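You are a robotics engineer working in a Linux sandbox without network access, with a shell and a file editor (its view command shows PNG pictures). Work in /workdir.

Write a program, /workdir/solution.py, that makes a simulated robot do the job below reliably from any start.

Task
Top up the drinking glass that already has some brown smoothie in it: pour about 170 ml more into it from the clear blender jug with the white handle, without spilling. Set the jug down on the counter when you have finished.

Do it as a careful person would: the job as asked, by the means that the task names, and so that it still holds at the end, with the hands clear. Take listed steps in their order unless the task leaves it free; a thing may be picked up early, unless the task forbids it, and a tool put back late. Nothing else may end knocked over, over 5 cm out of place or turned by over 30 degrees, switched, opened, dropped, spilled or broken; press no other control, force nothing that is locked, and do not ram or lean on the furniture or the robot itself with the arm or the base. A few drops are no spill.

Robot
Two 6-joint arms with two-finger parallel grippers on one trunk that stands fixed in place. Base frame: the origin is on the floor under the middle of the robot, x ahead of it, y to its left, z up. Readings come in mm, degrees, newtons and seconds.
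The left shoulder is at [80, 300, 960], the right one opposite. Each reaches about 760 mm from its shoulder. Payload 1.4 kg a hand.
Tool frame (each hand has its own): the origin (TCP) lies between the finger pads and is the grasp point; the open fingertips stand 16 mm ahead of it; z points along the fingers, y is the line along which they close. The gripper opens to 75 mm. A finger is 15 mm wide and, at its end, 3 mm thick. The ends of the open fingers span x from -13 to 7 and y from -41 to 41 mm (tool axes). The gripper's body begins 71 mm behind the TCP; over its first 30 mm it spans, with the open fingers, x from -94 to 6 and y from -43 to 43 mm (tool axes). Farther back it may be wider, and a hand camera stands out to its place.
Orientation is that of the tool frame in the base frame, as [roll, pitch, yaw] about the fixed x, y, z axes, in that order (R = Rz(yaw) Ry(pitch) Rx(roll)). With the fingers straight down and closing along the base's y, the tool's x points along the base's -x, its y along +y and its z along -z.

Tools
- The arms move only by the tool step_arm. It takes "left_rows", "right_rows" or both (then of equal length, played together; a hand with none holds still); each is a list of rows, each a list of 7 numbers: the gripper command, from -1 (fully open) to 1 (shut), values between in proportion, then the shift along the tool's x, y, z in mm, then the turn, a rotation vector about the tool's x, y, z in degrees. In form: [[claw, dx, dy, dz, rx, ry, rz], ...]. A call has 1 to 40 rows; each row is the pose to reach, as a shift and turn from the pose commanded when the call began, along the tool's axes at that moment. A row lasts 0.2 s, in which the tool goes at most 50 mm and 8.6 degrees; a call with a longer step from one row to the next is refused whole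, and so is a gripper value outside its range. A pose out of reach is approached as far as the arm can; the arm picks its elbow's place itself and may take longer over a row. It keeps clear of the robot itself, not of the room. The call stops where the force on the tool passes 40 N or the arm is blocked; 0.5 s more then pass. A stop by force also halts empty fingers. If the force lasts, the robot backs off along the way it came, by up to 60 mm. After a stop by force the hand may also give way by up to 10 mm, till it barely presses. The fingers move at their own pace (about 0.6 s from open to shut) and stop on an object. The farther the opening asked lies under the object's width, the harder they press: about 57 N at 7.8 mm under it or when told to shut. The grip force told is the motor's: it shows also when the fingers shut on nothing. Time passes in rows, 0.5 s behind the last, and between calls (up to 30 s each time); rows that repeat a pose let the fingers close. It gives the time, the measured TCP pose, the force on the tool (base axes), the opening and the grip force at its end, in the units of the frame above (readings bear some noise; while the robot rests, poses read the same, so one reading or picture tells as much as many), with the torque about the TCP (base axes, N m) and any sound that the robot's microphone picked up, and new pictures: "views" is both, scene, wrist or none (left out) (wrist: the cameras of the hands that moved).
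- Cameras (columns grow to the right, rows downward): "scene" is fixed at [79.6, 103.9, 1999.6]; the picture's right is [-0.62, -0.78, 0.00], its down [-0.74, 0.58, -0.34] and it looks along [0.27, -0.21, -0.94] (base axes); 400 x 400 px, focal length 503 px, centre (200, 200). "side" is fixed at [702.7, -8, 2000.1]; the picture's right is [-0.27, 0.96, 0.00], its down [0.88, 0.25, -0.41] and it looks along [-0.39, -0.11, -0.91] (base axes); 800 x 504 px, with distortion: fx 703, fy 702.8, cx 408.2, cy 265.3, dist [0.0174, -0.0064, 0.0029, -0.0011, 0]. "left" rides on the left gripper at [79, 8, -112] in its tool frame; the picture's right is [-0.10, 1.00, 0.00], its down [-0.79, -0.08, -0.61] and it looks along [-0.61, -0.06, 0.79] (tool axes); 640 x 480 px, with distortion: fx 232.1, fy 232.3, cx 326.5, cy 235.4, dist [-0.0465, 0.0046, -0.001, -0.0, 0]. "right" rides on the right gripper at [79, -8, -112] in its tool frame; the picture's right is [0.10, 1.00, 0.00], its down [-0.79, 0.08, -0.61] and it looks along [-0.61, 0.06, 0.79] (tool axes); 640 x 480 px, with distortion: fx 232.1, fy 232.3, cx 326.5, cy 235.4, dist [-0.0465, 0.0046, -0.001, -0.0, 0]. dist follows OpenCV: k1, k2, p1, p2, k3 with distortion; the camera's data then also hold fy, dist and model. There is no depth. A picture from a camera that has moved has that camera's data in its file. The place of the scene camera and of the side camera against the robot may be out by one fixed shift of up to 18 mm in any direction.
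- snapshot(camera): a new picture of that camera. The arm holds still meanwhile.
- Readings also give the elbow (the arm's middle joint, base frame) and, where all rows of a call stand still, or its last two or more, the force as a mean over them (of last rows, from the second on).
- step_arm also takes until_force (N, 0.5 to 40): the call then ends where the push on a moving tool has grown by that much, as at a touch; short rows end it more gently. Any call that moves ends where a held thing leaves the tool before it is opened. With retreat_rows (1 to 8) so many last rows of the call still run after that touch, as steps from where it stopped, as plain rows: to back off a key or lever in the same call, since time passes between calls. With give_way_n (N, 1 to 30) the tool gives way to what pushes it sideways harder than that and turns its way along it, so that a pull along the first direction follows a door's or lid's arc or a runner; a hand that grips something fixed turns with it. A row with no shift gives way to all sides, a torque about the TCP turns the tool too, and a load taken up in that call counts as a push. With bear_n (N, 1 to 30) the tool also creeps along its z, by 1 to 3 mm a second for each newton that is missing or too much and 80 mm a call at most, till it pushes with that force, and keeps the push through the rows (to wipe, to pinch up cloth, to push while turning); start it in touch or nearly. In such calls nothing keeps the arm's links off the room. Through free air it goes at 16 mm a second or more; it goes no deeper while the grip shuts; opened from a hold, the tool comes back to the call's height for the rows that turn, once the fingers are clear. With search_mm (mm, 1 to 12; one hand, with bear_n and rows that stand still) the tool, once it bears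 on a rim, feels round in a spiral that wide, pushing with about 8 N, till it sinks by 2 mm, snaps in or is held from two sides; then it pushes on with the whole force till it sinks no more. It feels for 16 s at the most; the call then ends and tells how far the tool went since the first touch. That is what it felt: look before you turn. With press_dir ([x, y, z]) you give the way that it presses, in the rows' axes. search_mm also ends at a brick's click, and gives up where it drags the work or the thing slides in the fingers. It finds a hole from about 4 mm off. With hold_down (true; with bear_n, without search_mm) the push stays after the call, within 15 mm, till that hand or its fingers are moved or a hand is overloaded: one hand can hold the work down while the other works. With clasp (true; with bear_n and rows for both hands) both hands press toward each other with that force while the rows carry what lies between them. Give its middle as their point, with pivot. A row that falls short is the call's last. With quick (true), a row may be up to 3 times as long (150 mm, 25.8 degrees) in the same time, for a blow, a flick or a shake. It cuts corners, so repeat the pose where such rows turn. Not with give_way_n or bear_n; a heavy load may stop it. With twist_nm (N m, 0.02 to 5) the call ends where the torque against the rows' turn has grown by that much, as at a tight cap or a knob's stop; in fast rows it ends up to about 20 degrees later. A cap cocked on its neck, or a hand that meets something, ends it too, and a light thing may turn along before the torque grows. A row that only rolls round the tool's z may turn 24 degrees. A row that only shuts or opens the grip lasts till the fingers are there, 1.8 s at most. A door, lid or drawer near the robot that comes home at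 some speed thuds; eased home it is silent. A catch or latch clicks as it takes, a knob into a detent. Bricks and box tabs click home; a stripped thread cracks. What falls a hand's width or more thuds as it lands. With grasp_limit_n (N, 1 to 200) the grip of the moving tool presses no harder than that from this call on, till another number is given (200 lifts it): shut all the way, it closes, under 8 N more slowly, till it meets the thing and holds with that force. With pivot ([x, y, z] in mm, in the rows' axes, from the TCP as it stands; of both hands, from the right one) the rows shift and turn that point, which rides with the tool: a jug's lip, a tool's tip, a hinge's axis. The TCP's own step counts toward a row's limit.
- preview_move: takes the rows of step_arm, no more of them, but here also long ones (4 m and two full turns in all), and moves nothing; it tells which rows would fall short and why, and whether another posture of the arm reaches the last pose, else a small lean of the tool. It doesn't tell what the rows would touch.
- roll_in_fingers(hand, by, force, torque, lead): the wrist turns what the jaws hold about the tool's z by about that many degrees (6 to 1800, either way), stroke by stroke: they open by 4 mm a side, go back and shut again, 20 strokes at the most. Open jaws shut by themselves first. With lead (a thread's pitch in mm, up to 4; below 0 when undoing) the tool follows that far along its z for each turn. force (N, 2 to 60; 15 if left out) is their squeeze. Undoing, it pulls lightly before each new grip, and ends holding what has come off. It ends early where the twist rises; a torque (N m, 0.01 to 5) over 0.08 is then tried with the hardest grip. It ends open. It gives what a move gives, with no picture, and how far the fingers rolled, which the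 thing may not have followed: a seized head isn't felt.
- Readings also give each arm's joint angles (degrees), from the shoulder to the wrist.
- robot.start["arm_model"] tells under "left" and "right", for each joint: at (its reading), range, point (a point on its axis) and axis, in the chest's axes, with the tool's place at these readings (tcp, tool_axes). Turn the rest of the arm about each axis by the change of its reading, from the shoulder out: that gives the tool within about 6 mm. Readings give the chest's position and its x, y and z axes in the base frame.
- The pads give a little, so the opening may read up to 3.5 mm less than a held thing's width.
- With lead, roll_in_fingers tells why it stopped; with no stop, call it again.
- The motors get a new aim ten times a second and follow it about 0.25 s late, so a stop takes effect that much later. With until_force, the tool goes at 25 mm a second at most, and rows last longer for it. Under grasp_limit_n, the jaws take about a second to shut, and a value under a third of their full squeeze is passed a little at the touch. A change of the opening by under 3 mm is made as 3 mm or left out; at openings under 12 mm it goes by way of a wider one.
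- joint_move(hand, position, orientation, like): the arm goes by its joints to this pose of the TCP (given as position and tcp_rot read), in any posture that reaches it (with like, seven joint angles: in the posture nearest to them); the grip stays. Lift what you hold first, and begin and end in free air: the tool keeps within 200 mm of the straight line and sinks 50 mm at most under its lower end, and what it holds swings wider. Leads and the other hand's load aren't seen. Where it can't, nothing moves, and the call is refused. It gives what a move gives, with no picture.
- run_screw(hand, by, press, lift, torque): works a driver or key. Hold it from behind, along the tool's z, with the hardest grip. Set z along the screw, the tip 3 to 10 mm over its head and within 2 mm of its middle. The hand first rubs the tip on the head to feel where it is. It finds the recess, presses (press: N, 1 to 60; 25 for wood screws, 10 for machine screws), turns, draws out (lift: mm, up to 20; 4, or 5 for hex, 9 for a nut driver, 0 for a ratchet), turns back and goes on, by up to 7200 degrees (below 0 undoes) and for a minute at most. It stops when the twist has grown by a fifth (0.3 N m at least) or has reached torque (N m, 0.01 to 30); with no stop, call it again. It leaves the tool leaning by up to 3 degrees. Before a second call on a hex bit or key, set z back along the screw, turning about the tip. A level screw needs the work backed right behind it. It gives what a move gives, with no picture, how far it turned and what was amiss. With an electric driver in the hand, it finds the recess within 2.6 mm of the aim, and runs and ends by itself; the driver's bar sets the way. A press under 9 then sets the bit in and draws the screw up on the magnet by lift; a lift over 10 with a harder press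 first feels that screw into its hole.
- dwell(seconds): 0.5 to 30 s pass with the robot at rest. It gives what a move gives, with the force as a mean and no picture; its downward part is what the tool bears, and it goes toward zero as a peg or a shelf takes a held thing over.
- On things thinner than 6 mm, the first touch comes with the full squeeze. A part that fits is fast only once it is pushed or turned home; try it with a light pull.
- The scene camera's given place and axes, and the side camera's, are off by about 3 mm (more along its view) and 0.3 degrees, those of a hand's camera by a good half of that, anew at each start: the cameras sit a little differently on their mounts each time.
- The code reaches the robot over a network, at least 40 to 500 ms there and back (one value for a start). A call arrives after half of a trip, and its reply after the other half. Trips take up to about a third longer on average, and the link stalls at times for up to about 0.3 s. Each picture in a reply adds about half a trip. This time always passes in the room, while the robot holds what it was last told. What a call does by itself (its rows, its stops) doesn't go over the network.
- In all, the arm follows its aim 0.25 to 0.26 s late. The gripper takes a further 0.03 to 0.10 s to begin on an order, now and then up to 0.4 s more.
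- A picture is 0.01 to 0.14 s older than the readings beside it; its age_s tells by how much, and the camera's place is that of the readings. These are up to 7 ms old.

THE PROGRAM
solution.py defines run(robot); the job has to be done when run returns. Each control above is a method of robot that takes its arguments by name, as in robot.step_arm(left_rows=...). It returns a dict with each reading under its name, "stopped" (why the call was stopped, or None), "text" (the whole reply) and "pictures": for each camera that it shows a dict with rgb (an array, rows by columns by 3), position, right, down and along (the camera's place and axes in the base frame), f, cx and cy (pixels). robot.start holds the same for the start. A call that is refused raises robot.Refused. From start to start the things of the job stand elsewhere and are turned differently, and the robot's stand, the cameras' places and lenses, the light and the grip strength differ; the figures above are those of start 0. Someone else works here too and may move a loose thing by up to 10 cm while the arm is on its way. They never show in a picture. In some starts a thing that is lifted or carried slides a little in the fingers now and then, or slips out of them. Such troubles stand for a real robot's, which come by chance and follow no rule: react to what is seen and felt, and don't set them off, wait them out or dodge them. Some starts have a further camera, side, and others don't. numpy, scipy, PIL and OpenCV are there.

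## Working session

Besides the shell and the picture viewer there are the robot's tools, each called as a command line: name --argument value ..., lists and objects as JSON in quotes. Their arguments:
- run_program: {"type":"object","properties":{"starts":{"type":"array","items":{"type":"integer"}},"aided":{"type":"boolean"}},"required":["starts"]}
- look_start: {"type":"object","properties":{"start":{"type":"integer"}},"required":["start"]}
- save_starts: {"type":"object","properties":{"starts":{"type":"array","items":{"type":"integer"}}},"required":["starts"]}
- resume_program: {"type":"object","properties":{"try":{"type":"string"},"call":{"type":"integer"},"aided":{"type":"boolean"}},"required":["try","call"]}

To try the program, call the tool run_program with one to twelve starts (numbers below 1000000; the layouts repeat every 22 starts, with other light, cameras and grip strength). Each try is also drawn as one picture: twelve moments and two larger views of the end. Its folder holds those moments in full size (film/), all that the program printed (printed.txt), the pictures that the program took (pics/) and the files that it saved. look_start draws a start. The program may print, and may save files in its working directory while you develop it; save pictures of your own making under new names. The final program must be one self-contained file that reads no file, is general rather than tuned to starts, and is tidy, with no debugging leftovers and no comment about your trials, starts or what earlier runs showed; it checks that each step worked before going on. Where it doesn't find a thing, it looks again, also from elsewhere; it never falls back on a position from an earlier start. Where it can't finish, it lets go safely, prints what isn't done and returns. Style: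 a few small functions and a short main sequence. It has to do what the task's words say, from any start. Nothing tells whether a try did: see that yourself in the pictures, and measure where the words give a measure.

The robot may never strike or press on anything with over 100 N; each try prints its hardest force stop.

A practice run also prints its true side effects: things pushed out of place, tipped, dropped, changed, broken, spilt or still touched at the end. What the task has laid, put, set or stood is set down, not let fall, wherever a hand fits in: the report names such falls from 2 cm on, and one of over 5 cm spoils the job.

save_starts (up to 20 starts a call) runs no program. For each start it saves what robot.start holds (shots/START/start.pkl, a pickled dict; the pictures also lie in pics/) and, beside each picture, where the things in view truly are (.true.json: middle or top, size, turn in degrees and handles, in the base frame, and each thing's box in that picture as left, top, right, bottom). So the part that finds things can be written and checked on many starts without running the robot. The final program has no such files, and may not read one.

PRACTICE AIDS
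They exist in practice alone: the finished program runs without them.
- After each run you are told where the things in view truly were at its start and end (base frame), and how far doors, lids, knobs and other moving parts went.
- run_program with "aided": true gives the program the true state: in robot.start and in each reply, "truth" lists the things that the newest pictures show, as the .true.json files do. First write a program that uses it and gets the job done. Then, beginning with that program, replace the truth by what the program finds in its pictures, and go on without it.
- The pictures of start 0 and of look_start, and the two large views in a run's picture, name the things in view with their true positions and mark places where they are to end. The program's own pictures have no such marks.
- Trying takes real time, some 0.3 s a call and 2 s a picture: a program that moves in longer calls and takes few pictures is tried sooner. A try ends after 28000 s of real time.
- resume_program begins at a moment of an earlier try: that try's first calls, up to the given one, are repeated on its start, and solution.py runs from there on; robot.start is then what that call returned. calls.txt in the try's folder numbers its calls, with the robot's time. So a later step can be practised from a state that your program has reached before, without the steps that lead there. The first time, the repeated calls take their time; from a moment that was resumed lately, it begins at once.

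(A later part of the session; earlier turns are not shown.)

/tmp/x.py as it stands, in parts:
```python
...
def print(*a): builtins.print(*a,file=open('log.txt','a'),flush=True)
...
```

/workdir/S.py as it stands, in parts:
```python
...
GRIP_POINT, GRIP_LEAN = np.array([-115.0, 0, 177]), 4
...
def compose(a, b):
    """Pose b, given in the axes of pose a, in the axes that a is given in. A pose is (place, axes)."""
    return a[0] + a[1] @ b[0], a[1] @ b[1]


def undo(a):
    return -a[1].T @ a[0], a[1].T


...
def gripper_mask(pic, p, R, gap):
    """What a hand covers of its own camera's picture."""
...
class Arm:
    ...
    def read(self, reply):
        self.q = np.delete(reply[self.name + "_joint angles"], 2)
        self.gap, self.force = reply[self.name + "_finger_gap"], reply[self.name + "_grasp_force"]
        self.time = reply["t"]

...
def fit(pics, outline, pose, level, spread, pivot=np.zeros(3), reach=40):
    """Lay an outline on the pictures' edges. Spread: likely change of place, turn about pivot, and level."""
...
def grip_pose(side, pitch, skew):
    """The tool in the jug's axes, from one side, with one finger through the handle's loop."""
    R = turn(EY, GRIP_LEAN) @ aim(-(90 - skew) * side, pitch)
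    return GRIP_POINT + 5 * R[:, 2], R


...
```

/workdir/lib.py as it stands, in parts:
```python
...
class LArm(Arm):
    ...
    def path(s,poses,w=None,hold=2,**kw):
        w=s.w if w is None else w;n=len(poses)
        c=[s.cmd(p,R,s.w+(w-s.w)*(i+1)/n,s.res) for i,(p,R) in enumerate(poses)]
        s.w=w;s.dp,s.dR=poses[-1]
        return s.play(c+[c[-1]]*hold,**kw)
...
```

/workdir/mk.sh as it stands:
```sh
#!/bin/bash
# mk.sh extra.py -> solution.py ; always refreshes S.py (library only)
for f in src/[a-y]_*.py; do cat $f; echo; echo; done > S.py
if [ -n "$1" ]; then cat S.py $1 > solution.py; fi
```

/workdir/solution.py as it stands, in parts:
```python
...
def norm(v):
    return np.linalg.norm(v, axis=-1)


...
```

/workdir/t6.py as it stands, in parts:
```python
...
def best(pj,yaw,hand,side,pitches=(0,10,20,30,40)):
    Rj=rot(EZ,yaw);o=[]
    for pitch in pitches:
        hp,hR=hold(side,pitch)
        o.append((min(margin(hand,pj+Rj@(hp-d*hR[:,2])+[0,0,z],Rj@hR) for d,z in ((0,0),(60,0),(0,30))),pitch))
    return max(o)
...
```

```bash
cd /workdir && cp cand_073.py solution.py && ./mk.sh && nproc && cat > depth.py <<'E'
"""Offline: where the handle sits in the fingers, by the holding hand's own camera."""
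import sys,glob,json,os,pickle
os.environ['OMP_NUM_THREADS']='1'
from multiprocessing import Pool
from S import *
from PIL import Image
np.set_printoptions(precision=1,suppress=True,linewidth=200)
def load(f,gap=16):
    d=json.load(open(f[:-3]+'json'));p={k:(np.array(v) if isinstance(v,list) else v) for k,v in d.items()}
    p['rgb']=np.array(Image.open(f).convert('RGB'));s=1 if 'left' in f else -1
    C=np.array([[-0.10*s,1,0],[-0.79,-0.08*s,-0.61],[-0.61,-0.06*s,0.79]])
    U,_,V=np.linalg.svd(np.array([p['right'],p['down'],p['along']]).T@C);R=U@V
    t=p['position']-R@[79,8*s,-112]
    return dict(p,tool=(t,R),hidden=gripper_mask(p,t,R,gap))
def own_pics(d):
    fs=sorted(glob.glob(d+'/pics/*.png'),key=lambda f:(int(os.path.basename(f).split('_')[0]),f))
    n=lambda f:int(os.path.basename(f).split('_')[0])
    return [b for a,b in zip(fs,fs[1:]) if 'scene' in a and n(b)==n(a)+1 and n(a)>0 and ('left' in b or 'right' in b)]
def inhand(f,start=None):
    p=load(f);best=None
    starts=[(compose(p['tool'],undo(grip_pose(side,3,0))),90) for side in (1,-1)] if start is None else [(compose(p['tool'],start[0]),start[1])]
    for j,l in starts:
        for k in range(2):
            r=fit([p],whole_jug_outline,j,l,[5,8,7,5,4,5,10],GRIP_POINT,60);j,l=r[:2]
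        if best is None or r[2]>best[2]: best=r
    rel=compose(undo(p['tool']),best[0])
    return rel,best[1],best[2]
def one(d):
    out=[]
    for f in own_pics(d)[:8]:
        rel,l,s=inhand(f);out.append(np.r_[rel[0]+rel[1]@GRIP_POINT,s*100])
    return d,np.array(out)
if __name__=='__main__':
    ds=sorted(sum((glob.glob(f'runs/{a}_*') for a in sys.argv[1:]),[]))
    with Pool(4) as P:
        for d,o in P.imap(one,ds):
            if len(o): print(d[5:].ljust(18),'depth',-o[:,2],'x',o[:,0].round(),'y',np.median(o[:,1]).round(1),'score',np.median(o[:,3]).round(), 'SLIP' if 'Looking again' in open(d+'/printed.txt').read() else '',flush=True)
E
time python depth.py 073 074 076 078
```

```text
2
073_start136398    depth [ 9.8 11.9 -5.2 -5.5 12.6 13.  11.6 14.4] x [ 1.  2. 14. 14. 10. 10. 11. -1.] y -3.2 score 23.0 SLIP
073_start148543    depth [ 1.   0.2 11.4 11.3  0.8  1.6 -1.1  1.6] x [3. 2. 6. 6. 5. 7. 3. 5.] y -0.6 score 28.0 
073_start158846    depth [12.2  6.6 10.2  7.9  9.4  4.  -7.  -4.4] x [ 1. -1. -6.  0. -4. -4. -4. -3.] y -2.0 score 29.0 
073_start175529    depth [11.9  7.   1.2  6.6  4.6  4.8  4.6  6.1] x [ 2. -0. -2. -1. -1. -1. -1. -1.] y -2.0 score 34.0 
073_start414052    depth [ 9.4 26.6 25.  28.5 27.3 27.6  6.1 17.2] x [-2.  0.  0. -3. -4. -4.  0. -3.] y -3.9 score 26.0 SLIP
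073_start496168    depth [ 5.7  6.8  6.7  6.9 10.1 11.1 12.8  6.1] x [-0.  0.  1.  3.  2. -1.  0.  1.] y -3.7 score 33.0 
073_start663245    depth [ 11.9   0.   11.2   3.9   4.8 -11.7  11.1  -6.2] x [ 5.  1.  5.  2.  2. 11.  4. 11.] y -2.3 score 27.0 
073_start687008    depth [2.3 2.5 2.2 2.9 3.3 1.4 2.3 3. ] x [1. 1. 1. 1. 1. 1. 1. 3.] y 3.5 score 33.0 
073_start797635    depth [7.9 7.2 4.4 3.9 3.6 4.8 3.8 2.7] x [0. 9. 7. 8. 7. 8. 7. 8.] y -4.6 score 31.0 
073_start817953    depth [3.6 4.  9.6 5.  4.  6.4 6.8 6.7] x [-4. -4. -2. -4. -4. -4. -4. -3.] y -3.9 score 38.0 
073_start853771    depth [3.6 3.1 5.5 5.1 4.5 5.4 6.2 5.6] x [-1. -1.  6.  7.  4. -2.  3.  2.] y -1.5 score 30.0 
073_start926108    depth [ 7.5  6.2 11.1  9.7  8.3 11.9 11.7 10.6] x [ 0. -0.  1.  2.  1. -4. -3. -2.] y -2.8 score 29.0 
074_start210853    depth [ 7.9  2.4 11.   8.2 10.1 12.   6.8 11.1] x [ 0.  2. -0. -1. -1. -2. -1. -2.] y -3.6 score 28.0 
074_start576117    depth [9.  3.7 8.3 4.  3.9 1.6 8.  3. ] x [ 0. -2.  0. -2. -1.  0. -1. -2.] y -2.7 score 29.0 
074_start605912    depth [ 8.2  8.2 10.1  6.8  5.1  5.6  5.1  6.1] x [-4. -4. -3. -5. -5. -5. -5. -6.] y -4.1 score 37.0 
074_start646017    depth [ -8.2 -10.8   2.6   2.8  -6.9   2.8   3.8   8.6] x [-2. -4.  1.  1. -3. -5. -4.  3.] y -0.1 score 29.0 
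074_start72616     depth [ 15.2  14.3  18.8  17.  -12.6 -11.8 -13.   -8.4] x [ -8.   4.   7. -19.  20.  15.  19.  23.] y -4.0 score 18.0 SLIP
074_start736858    depth [2.3 2.6 4.3 2.3 5.4 4.7 6.1 8.8] x [ 3.  2. -1. -3. -1. -2. -2. -2.] y -0.1 score 29.0 
074_start776630    depth [-0.   0.  -0.1  1.5  2.4  5.2 -0.1 -0.7] x [-0.  0.  0.  0.  1. -0. -2. -3.] y -0.3 score 30.0 
074_start78877     depth [19.8  9.4  9.9 12.4 13.5 13.6 15.2 13.5] x [-3.  3.  3.  1.  0. -0. -0. -1.] y -3.3 score 32.0 
074_start817546    depth [ 5.   2.7  3.5  5.3  5.7  5.3 19.6  6.2] x [2. 8. 8. 1. 7. 7. 8. 7.] y -0.2 score 24.0 
074_start853864    depth [7.8 8.7 7.3 7.4 4.1 3.9 7.  7.4] x [-0. -0. -1. -0. -1. -1. -1. -1.] y -4.8 score 36.0 
074_start933897    depth [5.2 4.6 3.4 2.6 3.4 4.7 5.4 5.9] x [-1. -1. -1. -1. -2. -1. -1. -1.] y -3.8 score 39.0 
074_start97307     depth [  2.2  -2.1 -11.7  -1.6  -1.1  -1.   -2.5  10.8] x [-2. -4. 17.  8.  7.  6. 12. 10.] y -1.0 score 23.0 SLIP
076_start136398    depth [ 1.   1.5  5.8  7.8 10.2  9.9 14.  13.2] x [-2.  1.  1.  1.  1.  0. -2. -2.] y -2.7 score 31.0 
076_start414052    depth [25.8 31.5 27.1 12.2 -1.2 11.5 16.  12. ] x [ -4.  -9.  -7. -12. -12.  -7.  -2.  -0.] y -4.3 score 12.0 
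076_start72616     depth [  9.1   7.4   8.5 -13.3   1.5   2.4   3.9   5.6] x [-2. -3. -3.  9.  7.  9.  7.  8.] y 0.3 score 26.0 
076_start97307     depth [-1.2 18.5  7.4 18.  21.2 13.8 18.   3.7] x [ 4. -5. -1. -3.  2. -2.  1.  8.] y -2.3 score 24.0 
078_start72616     depth [ -2.8   1.2  -3.    4.7 -10.7 -11.2 -11.5  -9.8] x [-4. -2. -4. -4.  0.  0.  0.  0.] y 0.3 score 26.0 
real	0m26.731s
user	0m49.724s
sys	0m1.207s
```

```bash
cd /workdir && cat > cu.py <<'E'
import sys
from depth import *
from PIL import ImageDraw
ds=['074_start72616','076_start72616','078_start72616','074_start78877','074_start933897','073_start687008','074_start736858','073_start926108']
M=Image.new('RGB',(400*4,480*2))
for i,d in enumerate(ds):
    f=own_pics('runs/'+d)[1]
    im=Image.open(f).convert('RGB').crop((230,40,430,280)).resize((400,480),Image.BICUBIC)
    ImageDraw.Draw(im).text((4,4),f[5:],fill=(255,255,0));M.paste(im,(i%4*400,i//4*480))
M.save('v/cu.png')
E
python cu.py
```

```text
(no output)
```

View /workdir/v/cu.png

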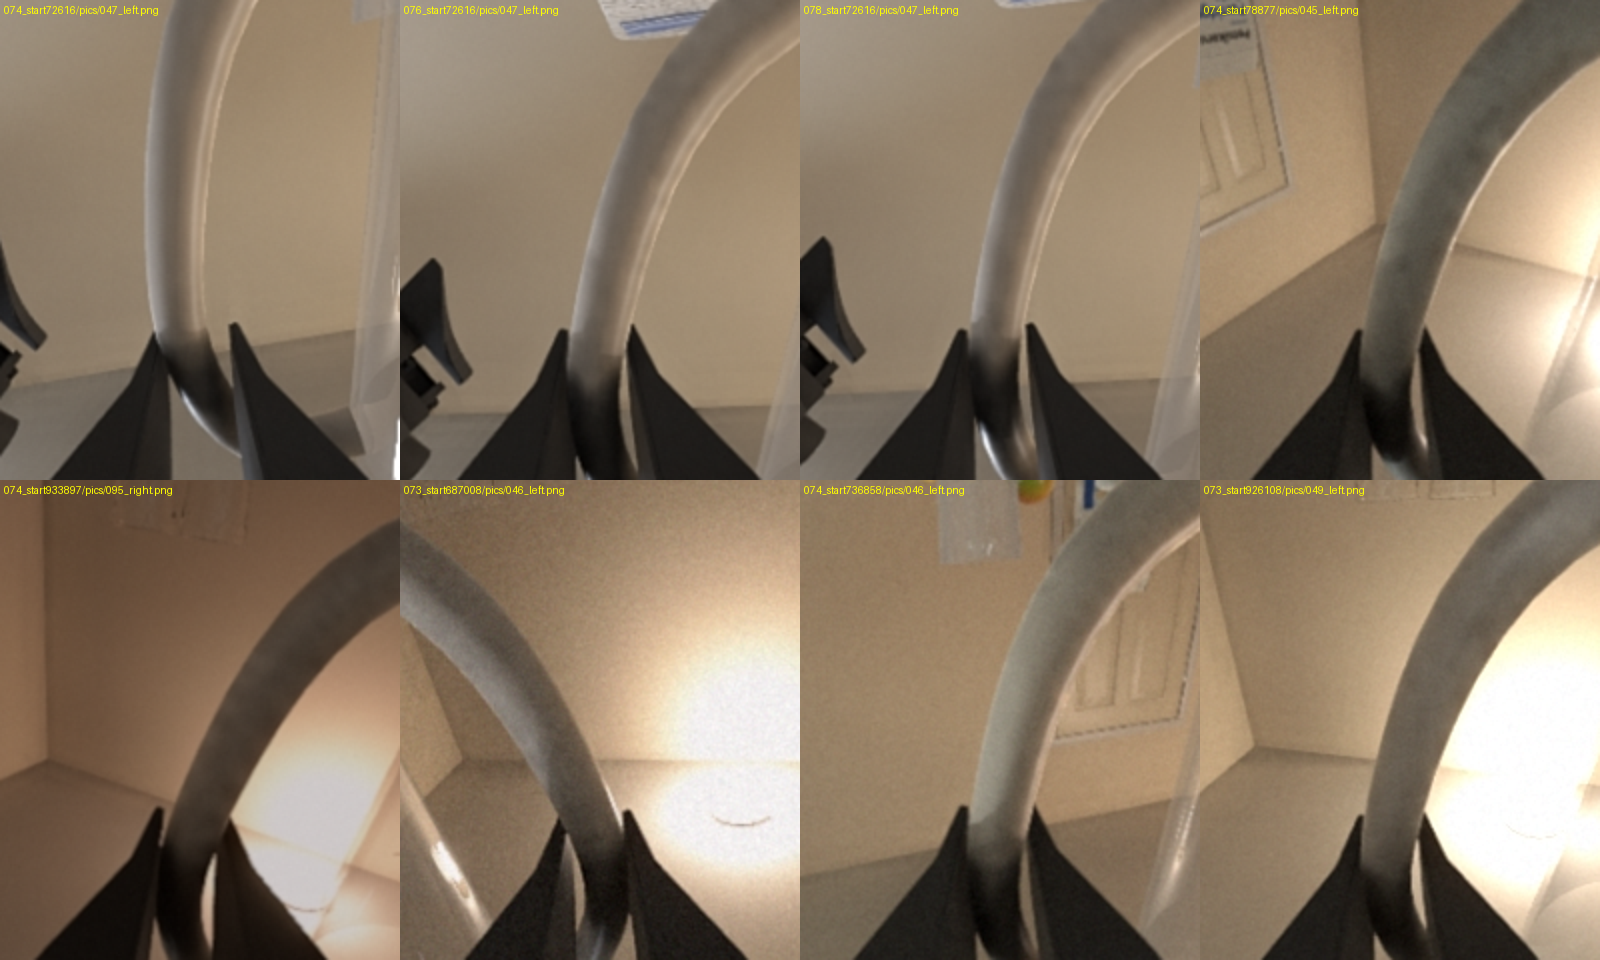

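```bash
cd /workdir && cat > gs.py <<'E'
import re,glob,numpy as np
np.set_printoptions(precision=0,suppress=True,linewidth=220)
vec=lambda s:np.array([float(x) for x in s.split()])
for d in sorted(glob.glob('runs/*')):
    try: src=open(d+'/solution.py').read();L=open(d+'/moves.txt').read().splitlines();log=open(d+'/log.txt').read()
    except Exception: continue
    if 'GRIP_POINT + 5 * R' not in src or 'EMU' in log: continue
    holds=[];cur=[];last=-99
    for l in L:
        m=re.search(r'^([\d.]+) (\w) .* w ([\d.]+) gap ([\d.]+) ([\d.]+) inhand \[(.*?)\] \[(.*?)\] foot (\S+) tilt (\S+)',l)
        if m:
            cur.append((float(m[1]),float(m[3]),float(m[4]),vec(m[6]),vec(m[7]),float(m[9])))
            if float(m[3])==0: holds.append(cur);cur=[]
        elif cur and re.search(r'gap (4\d|7\d)',l) and l.split()[1]==who: holds.append(cur);cur=[]
        if m: who=m[2]
    if cur: holds.append(cur)
    for h in holds:
        if max(x[1] for x in h)<6: continue
        g=np.array([x[2] for x in h]);t=np.array([x[0] for x in h]);top=np.argmax([x[5] for x in h])
        k=max(2,min(top,len(h)-1));early=h[:max(3,min(k,12))]
        dz=[x[3]-h[0][3] for x in early]
        ch=[(vec(m[2]),vec(m[3])) for m in re.finditer(r'^(\d+) check .*gap \S+ \[(.*?)\] \[(.*?)\]',log,re.M) if t[0]<=int(m[1])<=t[k]+3]
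        s=''
        if ch: s=f"seen z {max(c[0][2] for c in ch):.0f} |y| {max(abs(c[0][1]) for c in ch):.0f} norm {max(np.linalg.norm(c[0]) for c in ch):.0f} swing {max(np.linalg.norm(c[1]) for c in ch):.0f}"
        print(d[5:].ljust(17),f"n {len(h):3d} tilt {h[top][5]:3.0f} gap0 {g[0]:.1f} rise {g[:k+1].max()-g[0]:4.1f} end {g[k]:.1f} true dz {max(x[2] for x in dz):3.0f} rot {max(np.linalg.norm(x[4]) for x in h[:k+1]):3.0f}",s)
E
python gs.py > gs.txt; wc -l gs.txt; sort -k9 -n -r gs.txt | head -150 | cut -c1-140
```

```text
64 gs.txt
071_start683748   n  19 tilt  16 gap0 16.0 rise 19.3 end 35.3 true dz  16 rot  46 seen z 18 |y| 3 norm 19 swing 14
062_start683748   n  10 tilt  24 gap0 16.8 rise 15.4 end 32.2 true dz   5 rot  33 seen z 19 |y| 15 norm 24 swing 44
059_start386364   n  15 tilt  31 gap0 17.6 rise 14.6 end 32.2 true dz   4 rot  32 seen z 8 |y| 2 norm 8 swing 7
068_start214105   n  58 tilt  73 gap0 16.8 rise 10.6 end 16.6 true dz  12 rot  22 seen z 16 |y| 5 norm 17 swing 20
058_start826379   n  13 tilt  16 gap0 16.4 rise 10.4 end 26.8 true dz   3 rot  22 seen z -1 |y| 1 norm 2 swing 19
068_start318240   n  14 tilt  11 gap0 16.4 rise 10.0 end 26.4 true dz   3 rot  19 seen z 6 |y| 2 norm 6 swing 22
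050_start33004    n  61 tilt  75 gap0 16.6 rise  9.4 end 16.6 true dz  11 rot  19 seen z 17 |y| 4 norm 18 swing 8
049_start30017    n  11 tilt   8 gap0 16.4 rise  6.6 end 23.0 true dz   3 rot  12 seen z 13 |y| 3 norm 13 swing 7
050_start35209    n  67 tilt  73 gap0 17.0 rise  6.1 end 16.7 true dz  16 rot  11 seen z 16 |y| 8 norm 17 swing 11
049_start30012    n   9 tilt  15 gap0 16.2 rise  0.6 end 16.8 true dz   6 rot  33 seen z 16 |y| 2 norm 16 swing 36
050_start33005    n  59 tilt  73 gap0 18.0 rise  0.5 end 15.5 true dz   5 rot  17 seen z 15 |y| 5 norm 15 swing 13
068_start384112   n  68 tilt  71 gap0 16.6 rise  0.4 end 16.6 true dz   6 rot  11 seen z 14 |y| 5 norm 14 swing 12
076_start97307    n  60 tilt  73 gap0 17.0 rise  0.3 end 15.1 true dz   5 rot  14 seen z 5 |y| 3 norm 5 swing 6
068_start826379   n  55 tilt  75 gap0 16.1 rise  0.3 end 15.9 true dz   6 rot   2 seen z -0 |y| 1 norm 4 swing 4
050_start35205    n  71 tilt  73 gap0 16.0 rise  0.3 end 16.0 true dz   5 rot  13 seen z 20 |y| 10 norm 23 swing 13
050_start33001    n  68 tilt  73 gap0 15.9 rise  0.3 end 15.9 true dz   5 rot   7 seen z 9 |y| 4 norm 9 swing 7
049_start30015    n  58 tilt  71 gap0 16.2 rise  0.3 end 16.2 true dz   5 rot   5 seen z 4 |y| 2 norm 5 swing 8
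049_start30012    n  57 tilt  71 gap0 16.8 rise  0.3 end 16.2 true dz   7 rot   5 seen z 9 |y| 2 norm 9 swing 4
076_start97307    n   6 tilt  11 gap0 18.4 rise  0.2 end 18.1 true dz   3 rot  17 seen z 9 |y| 0 norm 10 swing 18
076_start414052   n  57 tilt  72 gap0 18.4 rise  0.2 end 17.0 true dz   6 rot  12 seen z 8 |y| 7 norm 12 swing 10
076_start414052   n  14 tilt   9 gap0 18.6 rise  0.2 end 18.8 true dz   2 rot  15 seen z 4 |y| 11 norm 12 swing 14
068_start886253   n  55 tilt  70 gap0 16.0 rise  0.2 end 16.0 true dz   6 rot   8 seen z 12 |y| 6 norm 13 swing 9
059_start380878   n  68 tilt  71 gap0 16.8 rise  0.2 end 16.7 true dz   9 rot   4 seen z 8 |y| 6 norm 11 swing 6
050_start35204    n  54 tilt  70 gap0 17.4 rise  0.2 end 17.2 true dz   6 rot   6 seen z 11 |y| 5 norm 12 swing 6
050_start35201    n  67 tilt  76 gap0 17.0 rise  0.2 end 16.2 true dz   7 rot   3 seen z 8 |y| 8 norm 12 swing 3
049_start30013    n  65 tilt  71 gap0 16.1 rise  0.2 end 16.1 true dz   7 rot   4 seen z 11 |y| 7 norm 14 swing 3
068_start7        n  61 tilt  71 gap0 16.5 rise  0.1 end 15.9 true dz   9 rot   9 seen z 8 |y| 6 norm 10 swing 10
049_start30017    n  70 tilt  72 gap0 16.4 rise  0.1 end 16.1 true dz   6 rot   3 seen z 5 |y| 2 norm 6 swing 3
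076_start72616    n  60 tilt  74 gap0 16.9 rise  0.0 end 16.1 true dz   8 rot   6 seen z 9 |y| 7 norm 11 swing 7
076_start136398   n  66 tilt  75 gap0 17.2 rise  0.0 end 15.2 true dz   4 rot   8 seen z 9 |y| 5 norm 11 swing 8
070_start8819     n  10 tilt   9 gap0 18.0 rise  0.0 end 16.6 true dz   3 rot  19 seen z 12 |y| 1 norm 12 swing 18
070_start17304    n  22 tilt   7 gap0 17.5 rise  0.0 end 16.8 true dz   2 rot  10 seen z 6 |y| 5 norm 8 swing 9
070_start16203    n  24 tilt   3 gap0 17.3 rise  0.0 end 16.8 true dz   4 rot   4 seen z 14 |y| 16 norm 22 swing 3
070_start146834   n  28 tilt   7 gap0 18.5 rise  0.0 end 16.8 true dz   2 rot   8 seen z 13 |y| 8 norm 15 swing 8
068_start8819     n  58 tilt  77 gap0 16.6 rise  0.0 end 16.6 true dz   3 rot   2 seen z -0 |y| 1 norm 3 swing 5
068_start683748   n  59 tilt  71 gap0 16.5 rise  0.0 end 16.2 true dz   6 rot   4 seen z 8 |y| 2 norm 8 swing 5
068_start318240   n  51 tilt  71 gap0 16.0 rise  0.0 end 15.6 true dz   7 rot   3 seen z 4 |y| 2 norm 4 swing 2
068_start17304    n  62 tilt  73 gap0 15.8 rise  0.0 end 15.8 true dz   5 rot   8 seen z 11 |y| 1 norm 12 swing 9
068_start16203    n  72 tilt  76 gap0 16.6 rise  0.0 end 16.0 true dz   7 rot   7 seen z 13 |y| 3 norm 13 swing 6
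068_start146834   n  49 tilt  72 gap0 17.6 rise  0.0 end 17.4 true dz   4 rot   6 seen z -3 |y| 6 norm 7 swing 5
068_start12       n  64 tilt  74 gap0 15.6 rise  0.0 end 15.4 true dz   5 rot  11 seen z 4 |y| 6 norm 7 swing 11
065_start146834   n  10 tilt  14 gap0 18.2 rise  0.0 end 16.0 true dz   1 rot  24 seen z 7 |y| 6 norm 9 swing 25
065_start146834   n  10 tilt  13 gap0 18.5 rise  0.0 end 16.0 true dz   1 rot  25 seen z 10 |y| 5 norm 10 swing 25
062_start683748   n  67 tilt  72 gap0 16.5 rise  0.0 end 15.4 true dz   9 rot   8 seen z 9 |y| 7 norm 11 swing 9
059_start87374    n  64 tilt  74 gap0 16.4 rise  0.0 end 16.1 true dz   5 rot   6 seen z 10 |y| 4 norm 11 swing 6
059_start792479   n  56 tilt  73 gap0 17.2 rise  0.0 end 15.8 true dz   5 rot  13 seen z 1 |y| 2 norm 2 swing 13
059_start679156   n  60 tilt  76 gap0 16.8 rise  0.0 end 16.6 true dz   3 rot   3 seen z 8 |y| 3 norm 9 swing 4
059_start386364   n  62 tilt  71 gap0 16.2 rise  0.0 end 15.7 true dz   6 rot   7 seen z 8 |y| 4 norm 8 swing 6
059_start306485   n  60 tilt  73 gap0 16.1 rise  0.0 end 16.1 true dz   3 rot   4 seen z 4 |y| 4 norm 5 swing 4
058_start826379   n  56 tilt  75 gap0 16.1 rise  0.0 end 15.6 true dz   8 rot   8 seen z 4 |y| 3 norm 5 swing 5
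058_start443465   n  66 tilt  71 gap0 16.8 rise  0.0 end 16.2 true dz   5 rot   5 seen z 14 |y| 3 norm 15 swing 6
058_start231728   n  58 tilt  73 gap0 16.4 rise  0.0 end 16.4 true dz   6 rot   2 seen z 9 |y| 5 norm 10 swing 3
057_start87374    n  61 tilt  73 gap0 16.4 rise  0.0 end 16.1 true dz   6 rot   6 seen z 8 |y| 2 norm 9 swing 5
057_start443465   n  69 tilt  70 gap0 16.6 rise  0.0 end 16.0 true dz   7 rot   9 seen z 9 |y| 2 norm 9 swing 10
057_start368724   n  61 tilt  75 gap0 16.2 rise  0.0 end 15.1 true dz   7 rot   6 seen z 16 |y| 6 norm 17 swing 4
057_start368724   n  23 tilt   3 gap0 16.8 rise  0.0 end 16.8 true dz   5 rot   1 seen z 14 |y| 6 norm 14 swing 3
057_start368724   n  11 tilt  13 gap0 16.2 rise  0.0 end 15.7 true dz   8 rot  23 seen z 14 |y| 8 norm 15 swing 24
050_start35214    n  69 tilt  71 gap0 17.1 rise  0.0 end 16.7 true dz   5 rot   4 seen z 6 |y| 5 norm 14 swing 5
050_start35207    n  66 tilt  76 gap0 16.8 rise  0.0 end 16.6 true dz   4 rot   4 seen z 7 |y| 6 norm 8 swing 5
050_start33014    n  67 tilt  71 gap0 16.4 rise  0.0 end 16.4 true dz   5 rot   3 seen z 12 |y| 3 norm 12 swing 4
050_start33009    n  70 tilt  73 gap0 17.4 rise  0.0 end 17.2 true dz   4 rot   4 seen z 2 |y| 4 norm 5 swing 5
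050_start33007    n  63 tilt  73 gap0 16.6 rise  0.0 end 16.0 true dz  12 rot   6 seen z 8 |y| 4 norm 10 swing 5
049_start30009    n  68 tilt  75 gap0 16.7 rise  0.0 end 16.4 true dz   7 rot   4 seen z 11 |y| 6 norm 14 swing 5
049_start30008    n  59 tilt  74 gap0 16.7 rise  0.0 end 16.1 true dz   3 rot   3 seen z 7 |y| 1 norm 7 swing 3
```

```bash
cd /workdir && for r in 068_start214105 050_start33004 050_start35209 049_start30012 050_start35205; do echo == $r; grep inhand runs/$r/moves.txt | sed 's/goal.*w /w /' | cut -c1-130 | head -34; done; grep -n "class Load" -A75 src/*.py | head -5; ls src
```

```text
== 068_start214105
41.6 l w 2.9 gap 16.6 49.9 inhand [  7.2 -21.3  12.9] [ 0.5 -1.2 -8. ] foot 0 tilt 0
42.9 l w 2.9 gap 16.6 49.9 inhand [  6.2 -21.6  13. ] [ 0.5 -0.6 -9.1] foot 0 tilt 0
44.0 l w 2.9 gap 16.6 50.3 inhand [  5.  -21.7  12.5] [-0.6 -0.4 -9.4] foot 0 tilt 0
45.1 l w 2.9 gap 16.6 50.3 inhand [  4.7 -21.9  13.1] [ -0.8  -0.1 -10.2] foot 0 tilt 0
46.2 l w 2.9 gap 16.6 50.0 inhand [  4.7 -21.6  12.2] [-1.3 -0.1 -9.9] foot 0 tilt 0
47.3 l w 0.0 gap 16.6 49.4 inhand [  3.4 -21.8  11. ] [ -1.   -0.2 -10.1] foot 0 tilt 0
92.3 l w 2.9 gap 16.8 50.2 inhand [-3.1 -9.9  2.5] [-4.2 -0.3  0.1] foot 0 tilt 0
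93.4 l w 5.8 gap 16.8 49.8 inhand [-3.2 -9.6  4.2] [-4.4 -0.3  0.1] foot 0 tilt 0
94.5 l w 8.4 gap 16.8 49.8 inhand [-2.7 -9.5  6. ] [-4.6 -0.2 -0. ] foot 0 tilt 0
95.6 l w 9.6 gap 16.8 49.9 inhand [ -5.  -11.    6.8] [-5.2  0.  -0.2] foot 7 tilt 2
99.8 l w 9.6 gap 16.8 49.8 inhand [ -3.7 -10.2   6.9] [-4.8  0.4 -0.1] foot 13 tilt 1
103.9 l w 9.6 gap 16.8 50.6 inhand [-2.5 -9.7  7.6] [-4.5  0.1 -0.1] foot 14 tilt 1
105.2 l w 9.6 gap 27.4 2.7 inhand [-4.2 -9.7  8.3] [-10.5  18.9  -4.9] foot 0 tilt 17
110.5 l w 9.6 gap 17.0 49.8 inhand [-6.9 -8.2 14.5] [-15.5   2.9   6.1] foot 3 tilt 4
114.7 l w 9.6 gap 17.1 49.9 inhand [-7.1 -9.1 13.5] [-18.6   3.1   3.7] foot 19 tilt 2
119.1 l w 9.6 gap 17.0 50.1 inhand [-6.  -6.9 12.3] [-17.1   3.4   3.4] foot 22 tilt 2
123.1 l w 9.6 gap 17.0 49.8 inhand [-7.9 -6.8 12.6] [-18.1   3.2   2.8] foot 19 tilt 1
127.3 l w 9.6 gap 17.0 50.1 inhand [-7.1 -5.8 11.3] [-17.8   3.3   2.9] foot 16 tilt 1
131.5 l w 9.6 gap 17.1 50.1 inhand [-7.1 -5.  12.9] [-18.    3.2   3. ] foot 8 tilt 0
136.0 l w 9.6 gap 17.1 50.2 inhand [-5.8 -4.4 11.6] [-19.1   3.5   3.7] foot 20 tilt 1
146.5 l w 9.6 gap 17.1 50.2 inhand [-6.9 -3.5 11.4] [-17.9   3.3   3.3] foot 21 tilt 2
151.1 l w 9.6 gap 17.1 49.9 inhand [-5.9 -4.3 11.2] [-18.1   3.5   3.1] foot 23 tilt 10
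155.6 l w 9.6 gap 17.0 50.3 inhand [-5.1 -3.3  9.9] [-17.1   3.1   2.9] foot 20 tilt 19
160.0 l w 9.6 gap 17.0 49.8 inhand [-5.  -4.   9.4] [-18.3   2.4   3.6] foot 22 tilt 30
164.4 l w 9.6 gap 16.8 49.8 inhand [-4.4 -3.9  8.4] [-17.6   1.8   3.1] foot 21 tilt 42
169.9 l w 9.6 gap 16.8 49.7 inhand [-3.5 -3.7  7.6] [-18.    1.1   3.5] foot 27 tilt 52
176.1 l w 9.6 gap 16.8 50.2 inhand [-2.6 -3.7  6.7] [-17.8   0.8   3.7] foot 56 tilt 61
181.4 l w 9.6 gap 16.6 50.4 inhand [-2.4 -2.2  7.1] [-17.7  -0.    3.4] foot 56 tilt 62
188.8 l w 9.6 gap 16.6 50.0 inhand [-2.1 -3.   7.9] [-17.9  -0.1   3.5] foot 59 tilt 64
191.5 l w 9.6 gap 16.6 49.6 inhand [-2.5 -3.1  8. ] [-17.8  -0.1   3.7] foot 63 tilt 65
194.2 l w 9.6 gap 16.6 49.7 inhand [-1.7 -3.3  8.3] [-17.8  -0.4   3.7] foot 68 tilt 66
197.1 l w 9.6 gap 16.6 50.7 inhand [-1.4 -2.6  7.9] [-17.3  -0.5   3.8] foot 73 tilt 67
199.8 l w 9.6 gap 16.6 49.7 inhand [-0.7 -2.8  7.5] [-18.   -0.6   3.8] foot 79 tilt 69
202.7 l w 9.5 gap 16.6 50.0 inhand [-0.9 -3.1  8.6] [-17.8  -0.7   3.6] foot 82 tilt 69
== 050_start33004
33.4 l w 2.8 gap 16.4 56.5 inhand [ -4.1 -12.1   8.4] [-2.2 -1.7 -1.7] foot 0 tilt 0
34.4 l w 2.8 gap 16.4 57.2 inhand [ -5.3 -11.7   9.6] [-1.7 -1.8 -2.6] foot 0 tilt 0
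35.3 l w 2.8 gap 16.4 57.4 inhand [ -8.1 -10.9  10. ] [-0.9 -1.7 -2.6] foot 0 tilt 0
36.3 l w 2.8 gap 16.4 56.9 inhand [-8.2 -7.8  9.9] [-0.4 -1.5 -2.5] foot 0 tilt 0
37.3 l w 2.8 gap 16.4 57.3 inhand [-9.1 -6.4 10.5] [ 0.5 -1.2 -2.1] foot 0 tilt 0
38.3 l w 2.8 gap 16.4 57.2 inhand [-10.9  -5.2  11.5] [ 1.8 -0.9 -1.4] foot 0 tilt 0
39.3 l w 2.8 gap 16.4 57.2 inhand [-10.8  -4.3  10.1] [ 1.4 -1.  -0.7] foot 0 tilt 0
40.2 l w 0.0 gap 16.4 57.0 inhand [-13.5  -4.7  10.7] [ 1.8 -1.6 -0.4] foot 0 tilt 0
78.1 l w 2.8 gap 16.6 56.5 inhand [-13.5  -4.5   9.2] [ 1.7 -1.7 -0.7] foot 0 tilt 0
79.0 l w 5.5 gap 16.6 57.1 inhand [-13.3  -4.3  11. ] [ 1.9 -1.3 -0.8] foot 0 tilt 0
80.0 l w 8.1 gap 16.6 57.1 inhand [-12.1  -3.5  11.1] [ 1.8  0.3 -1.1] foot -1 tilt 1
80.9 l w 9.2 gap 16.6 57.2 inhand [-14.8  -4.6  14.4] [ 1.   0.5 -0.7] foot -0 tilt 2
83.9 l w 9.2 gap 16.6 57.0 inhand [-12.   -3.1  13.8] [ 2.6  0.3 -1.3] foot 13 tilt 1
87.0 l w 9.2 gap 26.0 4.0 inhand [-14.6  -2.5  16.7] [ 4.5 18.2 -0.1] foot 0 tilt 12
88.1 l w 9.2 gap 16.9 56.6 inhand [-9.1 -1.3 20.5] [ 7.7  2.  -0. ] foot 1 tilt 6
91.5 l w 9.2 gap 16.9 57.8 inhand [-12.   -3.3  18.9] [ 6.5  1.8 -0.1] foot 10 tilt 2
94.7 l w 9.2 gap 16.9 57.1 inhand [-10.6  -2.7  16. ] [ 6.8  1.7 -0.4] foot 15 tilt 1
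98.3 l w 9.2 gap 16.9 57.4 inhand [-11.7  -3.   15.3] [6.5 1.9 0.1] foot 18 tilt 1
102.0 l w 9.2 gap 16.9 56.7 inhand [-12.2  -3.3  14.7] [ 6.7  2.2 -0. ] foot 16 tilt 2
105.1 l w 9.2 gap 16.9 56.7 inhand [-10.6  -3.8  12.9] [6.  1.8 0. ] foot 19 tilt 1
112.5 l w 9.2 gap 16.9 56.9 inhand [-10.5  -4.1  14.6] [ 6.8  2.  -0.3] foot 13 tilt 1
116.1 l w 9.2 gap 16.9 57.0 inhand [-9.8 -3.4 12.8] [ 6.6  1.7 -0.1] foot 31 tilt 9
119.5 l w 9.2 gap 16.9 56.9 inhand [-8.6 -3.2  9.8] [6.3 1.3 0.4] foot 26 tilt 22
123.0 l w 9.2 gap 16.6 57.1 inhand [-10.2  -2.3   9.4] [7.2 1.1 0.8] foot 20 tilt 31
126.3 l w 9.2 gap 16.6 56.8 inhand [-10.   -3.3   6. ] [5.5 0.7 1.1] foot 21 tilt 42
130.1 l w 9.2 gap 16.6 56.6 inhand [-9.  -3.3  5.4] [5.8 0.2 1.2] foot 27 tilt 53
134.0 l w 9.2 gap 16.6 57.3 inhand [-4.6 -4.1  3.7] [ 6.3 -0.4  1.1] foot 58 tilt 62
137.8 l w 9.2 gap 16.6 56.7 inhand [-6.7 -7.5  4.1] [ 4.7 -0.2  1.3] foot 54 tilt 62
142.8 l w 9.2 gap 16.6 57.0 inhand [-3.3 -6.6  5.9] [ 4.9 -0.8  1.1] foot 61 tilt 64
144.7 l w 9.2 gap 16.6 57.4 inhand [-3.7 -6.6  4.5] [ 5.5 -0.6  1.2] foot 67 tilt 65
146.6 l w 9.2 gap 16.6 56.8 inhand [-4.8 -6.5  5.1] [ 5.3 -0.5  1.2] foot 70 tilt 67
148.4 l w 9.2 gap 16.6 56.8 inhand [-3.4 -7.   4. ] [ 5.  -0.4  1.2] foot 76 tilt 68
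150.3 l w 9.2 gap 16.6 56.5 inhand [-3.9 -6.2  5.3] [ 5.4 -0.6  1. ] foot 80 tilt 69
152.2 l w 9.2 gap 16.6 57.3 inhand [-3.1 -6.3  4.7] [ 4.8 -0.6  1.2] foot 85 tilt 70
== 050_start35209
39.0 l w 2.9 gap 17.0 59.7 inhand [-2.9 -9.1  0.3] [-0.1  0.4 -2. ] foot 0 tilt 0
40.0 l w 5.8 gap 17.0 59.7 inhand [-2.6 -8.2  1. ] [-0.1  0.5 -2. ] foot 0 tilt 0
41.0 l w 8.5 gap 17.0 59.9 inhand [-2.5 -8.5  1.6] [-0.6  0.8 -1.8] foot -0 tilt 1
42.0 l w 9.6 gap 17.0 59.4 inhand [-2.2 -9.   2.9] [-0.6  0.8 -1.9] foot 11 tilt 2
45.5 l w 9.6 gap 23.1 2.2 inhand [ -1.9 -12.8  16.3] [-2.6  9.6 -2.3] foot -0 tilt 4
49.4 l w 9.6 gap 17.3 60.5 inhand [ -3.5 -13.5  15.9] [-3.9  1.  -1.2] foot 15 tilt 2
50.7 l w 9.6 gap 17.0 60.2 inhand [ -5.2 -12.8  15.3] [-5.3  0.8 -1.8] foot 17 tilt 2
54.6 l w 9.6 gap 17.0 59.4 inhand [ -5.4 -11.7  16. ] [-6.2  0.4 -2. ] foot 20 tilt 2
58.3 l w 9.6 gap 17.0 59.8 inhand [-3.8 -9.3 14.3] [-5.1  0.4 -2.7] foot 22 tilt 1
62.1 l w 9.6 gap 16.7 60.2 inhand [ -4.9 -11.8  15.2] [-9.3  0.3 -4.1] foot 20 tilt 3
65.8 l w 9.6 gap 16.7 60.3 inhand [ -6.3 -11.3  15.3] [-9.   0.2 -4.1] foot 19 tilt 0
69.4 l w 9.6 gap 16.7 60.3 inhand [ -6.9 -10.2  15.3] [-8.8  0.3 -3.9] foot 19 tilt 1
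73.0 l w 9.6 gap 16.7 60.0 inhand [-4.2 -9.5 15.6] [-8.6  0.1 -3.6] foot 19 tilt 1
76.7 l w 9.6 gap 16.7 60.1 inhand [-3.9 -8.8 16.2] [-8.3  0.9 -2.9] foot 9 tilt 1
80.3 l w 9.6 gap 16.7 59.9 inhand [-2.1 -7.9 15.5] [-8.4  0.8 -2.5] foot 20 tilt 2
84.0 l w 9.6 gap 16.7 59.5 inhand [-3.  -8.1 14.1] [-8.3  1.3 -2.5] foot 18 tilt 1
92.4 l w 9.6 gap 16.7 60.0 inhand [-4.8 -7.4 15.1] [-8.   0.7 -3.3] foot 22 tilt 2
96.4 l w 9.6 gap 16.7 59.5 inhand [-3.  -7.4 14.1] [-7.2  0.8 -2.8] foot 21 tilt 10
100.2 l w 9.6 gap 16.7 60.1 inhand [-3.3 -8.5 15.2] [-7.9  0.4 -2.8] foot 26 tilt 19
104.1 l w 9.6 gap 16.7 60.1 inhand [-2.4 -8.1 14.3] [-8.   0.2 -2.9] foot 24 tilt 30
108.1 l w 9.6 gap 16.7 59.8 inhand [ -3.3 -11.3  15.8] [-8.4 -0.4 -3.9] foot 17 tilt 39
112.5 l w 9.6 gap 16.7 60.0 inhand [ -2.3 -11.9  14.5] [-9.  -0.1 -3.8] foot 25 tilt 52
117.1 l w 9.6 gap 16.7 60.2 inhand [ -2.7 -12.1  15. ] [-8.9 -0.6 -3.8] foot 52 tilt 61
121.4 l w 9.6 gap 16.7 60.4 inhand [ -2.3 -12.9  13.7] [-8.8 -1.1 -3.8] foot 53 tilt 62
127.5 l w 9.6 gap 16.7 60.0 inhand [ -1.8 -12.5  13.9] [-8.3 -1.3 -3.7] foot 58 tilt 63
129.8 l w 9.6 gap 16.7 59.8 inhand [ -1.7 -14.3  14.1] [-9.2 -0.8 -3.9] foot 62 tilt 65
132.2 l w 9.6 gap 16.7 60.2 inhand [ -1.3 -12.3  13.8] [-7.7 -1.1 -4.1] foot 66 tilt 66
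134.6 l w 9.6 gap 16.7 60.1 inhand [ -1.2 -13.7  13.9] [-8.8 -1.3 -4. ] foot 72 tilt 67
136.9 l w 9.6 gap 16.7 59.9 inhand [ -1.7 -12.8  13.7] [-8.1 -1.4 -3.9] foot 76 tilt 68
139.2 l w 9.6 gap 16.7 60.1 inhand [ -0.8 -13.3  13.7] [-8.6 -1.5 -3.9] foot 82 tilt 69
141.4 l w 9.5 gap 16.7 59.6 inhand [ -1.4 -13.4  12.9] [-9.1 -1.2 -4. ] foot 87 tilt 70
143.9 l w 9.3 gap 16.7 60.2 inhand [ -1.3 -13.7  13.6] [-9.3 -1.4 -3.9] foot 88 tilt 71
146.1 l w 9.0 gap 16.7 60.2 inhand [ -0.1 -14.1  13.6] [-9.6 -1.5 -4. ] foot 93 tilt 71
148.5 l w 8.8 gap 16.7 60.0 inhand [ -0.9 -13.9  13.5] [-9.1 -1.6 -3.7] foot 94 tilt 72
== 049_start30012
31.0 l w 3.1 gap 16.5 56.4 inhand [-4.  -5.  10.3] [-0.  -0.3 -1.8] foot 0 tilt 0
31.9 l w 3.1 gap 16.5 56.8 inhand [-4.8 -3.9 12.5] [ 0.1 -0.3 -2.3] foot 0 tilt 0
32.8 l w 3.1 gap 16.5 56.9 inhand [-3.9 -2.4 13.2] [ 0.6 -0.5 -2.7] foot 0 tilt 0
33.8 l w 3.1 gap 16.5 57.1 inhand [-4.3 -1.4 12.6] [ 0.7 -0.8 -2.5] foot 0 tilt 0
34.7 l w 3.1 gap 16.5 56.9 inhand [-4.1 -1.3 13.2] [ 1.1 -1.3 -2.8] foot 0 tilt 0
35.6 l w 3.1 gap 16.5 57.2 inhand [-4.6 -0.8 14.2] [ 1.3 -1.5 -3.5] foot 0 tilt 0
36.5 l w 3.1 gap 16.2 57.3 inhand [-5.1 -0.9 13.5] [ 1.4 -1.3 -3.3] foot 0 tilt 0
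37.4 l w 0.0 gap 16.2 56.9 inhand [-7.1 -1.8 14. ] [ 1.5 -1.7 -3. ] foot 0 tilt 0
72.5 l w 3.1 gap 16.2 57.3 inhand [-9.2 -5.  12.7] [ 2.3 -1.4 -1.8] foot 0 tilt 0
73.4 l w 6.2 gap 16.2 57.2 inhand [-8.5 -5.1 14.2] [ 2.4 -0.6 -2. ] foot 0 tilt 0
74.2 l w 9.1 gap 16.2 56.8 inhand [-8.7 -4.9 16.3] [ 2.7  0.1 -2. ] foot 0 tilt 0
75.1 l w 10.4 gap 16.2 57.1 inhand [-8.  -4.3 18.7] [ 2.1  0.8 -1.6] foot 1 tilt 2
77.9 l w 10.4 gap 16.2 56.8 inhand [-8.3 -3.7 17.9] [ 3.2  1.3 -2.3] foot 9 tilt 2
80.7 l w 10.4 gap 16.8 56.8 inhand [-3.4 -0.4 26.8] [ 16.6   6.3 -28.4] foot 1 tilt 15
81.7 l w 10.4 gap 16.8 56.9 inhand [-1.2  0.9 23.6] [ 13.5   6.7 -32.1] foot 1 tilt 12
88.5 l w 1.6 gap 16.5 56.3 inhand [-1.3 -1.4 18. ] [ 10.    3.6 -33.9] foot 0 tilt 9
89.4 l w 1.6 gap 16.8 57.0 inhand [-1.5 -2.4 17.1] [  3.9   2.1 -36.3] foot 1 tilt 4
131.2 l w 3.1 gap 16.8 57.0 inhand [-5.6 -5.3  3.7] [2.5 0.3 0.6] foot 0 tilt 0
132.1 l w 6.2 gap 16.8 57.7 inhand [-4.9 -4.4  6.1] [2.6 0.7 0.3] foot 0 tilt 0
132.9 l w 9.1 gap 16.8 56.9 inhand [-5.1 -4.3  7. ] [2.7 1.4 0.2] foot 0 tilt 0
133.8 l w 10.3 gap 16.8 57.0 inhand [-5.6 -3.5  9.8] [3.5 1.6 0.1] foot 10 tilt 1
136.6 l w 10.3 gap 16.8 57.0 inhand [-5.9 -4.2  8.5] [ 4.2  2.3 -0.2] foot 15 tilt 1
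139.3 l w 10.3 gap 16.8 56.6 inhand [-5.3 -4.2  7.9] [ 2.3  2.3 -0.1] foot 17 tilt 1
140.3 l w 10.3 gap 16.8 57.4 inhand [-3.1 -1.4  7.1] [ 2.9  1.9 -0. ] foot 21 tilt 0
143.4 l w 10.3 gap 16.8 56.7 inhand [-5.8 -3.4  6. ] [2.8 1.7 0.3] foot 21 tilt 0
146.8 l w 10.3 gap 16.8 56.7 inhand [-4.4 -2.   6.1] [3.  1.5 0.1] foot 18 tilt 0
150.1 l w 10.3 gap 17.1 56.7 inhand [-4.4 -2.7  8.3] [4.1 1.8 0.4] foot 18 tilt 1
153.5 l w 10.3 gap 16.2 56.7 inhand [-5.9 -5.1 10.3] [3.3 1.2 0.3] foot 18 tilt 0
156.8 l w 10.3 gap 16.2 56.7 inhand [-6.2 -5.2  9.8] [2.7 0.8 0.6] foot 17 tilt 1
163.8 l w 10.3 gap 16.5 57.3 inhand [-6.8 -4.6 10.3] [3.7 1.4 0.4] foot 15 tilt 1
166.8 l w 10.3 gap 16.5 57.3 inhand [-5.9 -4.  10.8] [3.3 0.6 0.5] foot 20 tilt 10
169.8 l w 10.3 gap 16.5 57.4 inhand [-6.  -3.6  9.6] [3.4 0.9 1.1] foot 25 tilt 20
172.9 l w 10.3 gap 16.2 57.1 inhand [-6.9 -3.9  8.4] [3.5 0.6 1.2] foot 29 tilt 29
175.9 l w 10.3 gap 16.2 57.2 inhand [-7.5 -4.3  8. ] [3.1 0.  1.3] foot 23 tilt 39
== 050_start35205
38.4 l w 2.9 gap 16.0 52.2 inhand [-14.1  -0.4   5.5] [-0.5 -0.1  0.3] foot 0 tilt 2
39.3 l w 2.9 gap 16.0 52.5 inhand [-13.6  -0.9   5.6] [-0.2  0.3  1. ] foot -0 tilt 1
40.2 l w 2.9 gap 16.0 52.0 inhand [-13.3   0.3   5.3] [0.1 0.4 2.5] foot -0 tilt 1
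41.0 l w 2.9 gap 16.0 51.8 inhand [-11.8  -0.7   3.9] [ 0.3 -0.2  2.9] foot 0 tilt 0
41.8 l w 2.9 gap 15.7 52.4 inhand [-12.   -0.9   3.6] [ 0.2 -0.1  2.8] foot 0 tilt 0
42.7 l w 0.0 gap 15.7 51.5 inhand [-13.   -0.8   3.5] [ 0.4 -0.6  2.6] foot 0 tilt 0
75.9 l w 2.9 gap 17.0 52.3 inhand [-12.8  -4.   11.6] [-0.7 -2.6  3.7] foot 1 tilt 2
76.8 l w 2.9 gap 17.0 51.9 inhand [-12.9  -4.   10.3] [-0.5 -1.6  4.1] foot -0 tilt 1
77.6 l w 2.9 gap 16.6 51.8 inhand [-14.1  -3.   10.3] [-0.5 -1.9  6.5] foot 0 tilt 0
78.5 l w 2.9 gap 16.6 51.6 inhand [-10.9  -4.1  10.1] [ 1.  -1.4  6.5] foot -0 tilt 1
79.2 l w 2.9 gap 16.6 51.9 inhand [-11.1  -5.   10.6] [-1.2 -1.3  6.2] foot 1 tilt 1
80.1 l w 0.0 gap 16.6 52.1 inhand [-12.7  -4.8   9.6] [-0.9 -2.1  6.2] foot 1 tilt 1
114.8 l w 2.9 gap 16.0 51.9 inhand [-13.8  -5.8  14.1] [-1.   0.3 -2. ] foot 0 tilt 0
115.7 l w 5.9 gap 16.0 52.0 inhand [-12.7  -5.8  14.5] [-1.1  0.6 -2. ] foot 0 tilt 0
116.5 l w 8.6 gap 16.0 52.6 inhand [-16.   -5.5  16. ] [-1.2  1.  -2.2] foot 0 tilt 0
117.3 l w 9.8 gap 16.0 51.8 inhand [-13.3  -6.   17.3] [-1.2  1.  -2.1] foot 17 tilt 0
119.7 l w 9.8 gap 16.0 51.9 inhand [-15.7  -6.2  18.7] [-1.6  0.9 -2.3] foot 13 tilt 2
122.1 l w 9.8 gap 16.0 52.2 inhand [-14.1  -6.3  17.4] [-1.5  1.4 -1.8] foot 16 tilt 1
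123.2 l w 9.8 gap 16.3 51.9 inhand [-16.   -4.6  16.1] [-2.5  1.9 -0.3] foot 21 tilt 1
125.8 l w 9.8 gap 16.3 52.5 inhand [-14.5  -6.   17. ] [-8.6  2.4  1.1] foot 14 tilt 6
128.4 l w 9.8 gap 16.3 51.9 inhand [-16.1  -2.3  14.8] [-9.7  3.1  1.2] foot 18 tilt 2
130.9 l w 9.8 gap 16.3 52.3 inhand [-15.4  -1.8  14.7] [-11.2   2.5   1.4] foot 21 tilt 2
133.4 l w 9.8 gap 16.3 52.0 inhand [-14.5  -1.7  13.9] [-10.9   2.3   1.4] foot 22 tilt 2
135.9 l w 9.8 gap 16.3 52.4 inhand [-14.5  -1.4  14.1] [-10.8   2.3   1.5] foot 19 tilt 1
138.3 l w 9.8 gap 16.3 51.8 inhand [-13.1  -1.6  15.4] [-11.5   2.2   1.8] foot 15 tilt 0
140.8 l w 9.8 gap 16.3 52.6 inhand [-14.4  -0.9  15.6] [-12.1   2.    1.6] foot 9 tilt 2
143.3 l w 9.8 gap 16.3 51.5 inhand [-12.8   0.5  15.5] [-12.1   1.8   1.9] foot 13 tilt 1
145.8 l w 9.8 gap 16.3 51.9 inhand [-13.2   1.7  15.9] [-11.9   1.7   1.8] foot 16 tilt 0
151.7 l w 9.8 gap 16.3 51.7 inhand [-12.    0.5  15.7] [-12.1   1.5   2. ] foot 21 tilt 0
154.3 l w 9.8 gap 16.3 52.4 inhand [-13.3   0.7  13.7] [-12.8   2.    2.2] foot 24 tilt 11
157.0 l w 9.8 gap 16.3 52.0 inhand [-14.4   1.5  10.8] [-11.8   1.7   1.8] foot 22 tilt 24
159.8 l w 9.8 gap 16.3 51.8 inhand [-14.7   0.9   9.4] [-12.    1.5   1.7] foot 24 tilt 31
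162.5 l w 9.8 gap 16.3 52.0 inhand [-14.9   2.2   6.8] [-11.8   1.    2. ] foot 25 tilt 43
166.1 l w 9.8 gap 16.3 52.1 inhand [-14.7   3.3   4.2] [-10.    0.8   1.7] foot 26 tilt 54
src/g_act.py:133:class Load:
src/g_act.py-134-    """The jug in one hand; grip is the tool in the jug's axes, as last seen."""
src/g_act.py-135-
src/g_act.py-136-    def __init__(self, step, things):
src/g_act.py-137-        self.arm, self.grip, self.planned, self.edge = step.arm, step.grip, step.grip, things.edge
a_base.py
b_cam.py
c_arm.py
d_plan.py
e_see.py
f_hold.py
g_act.py
h_main.py
```

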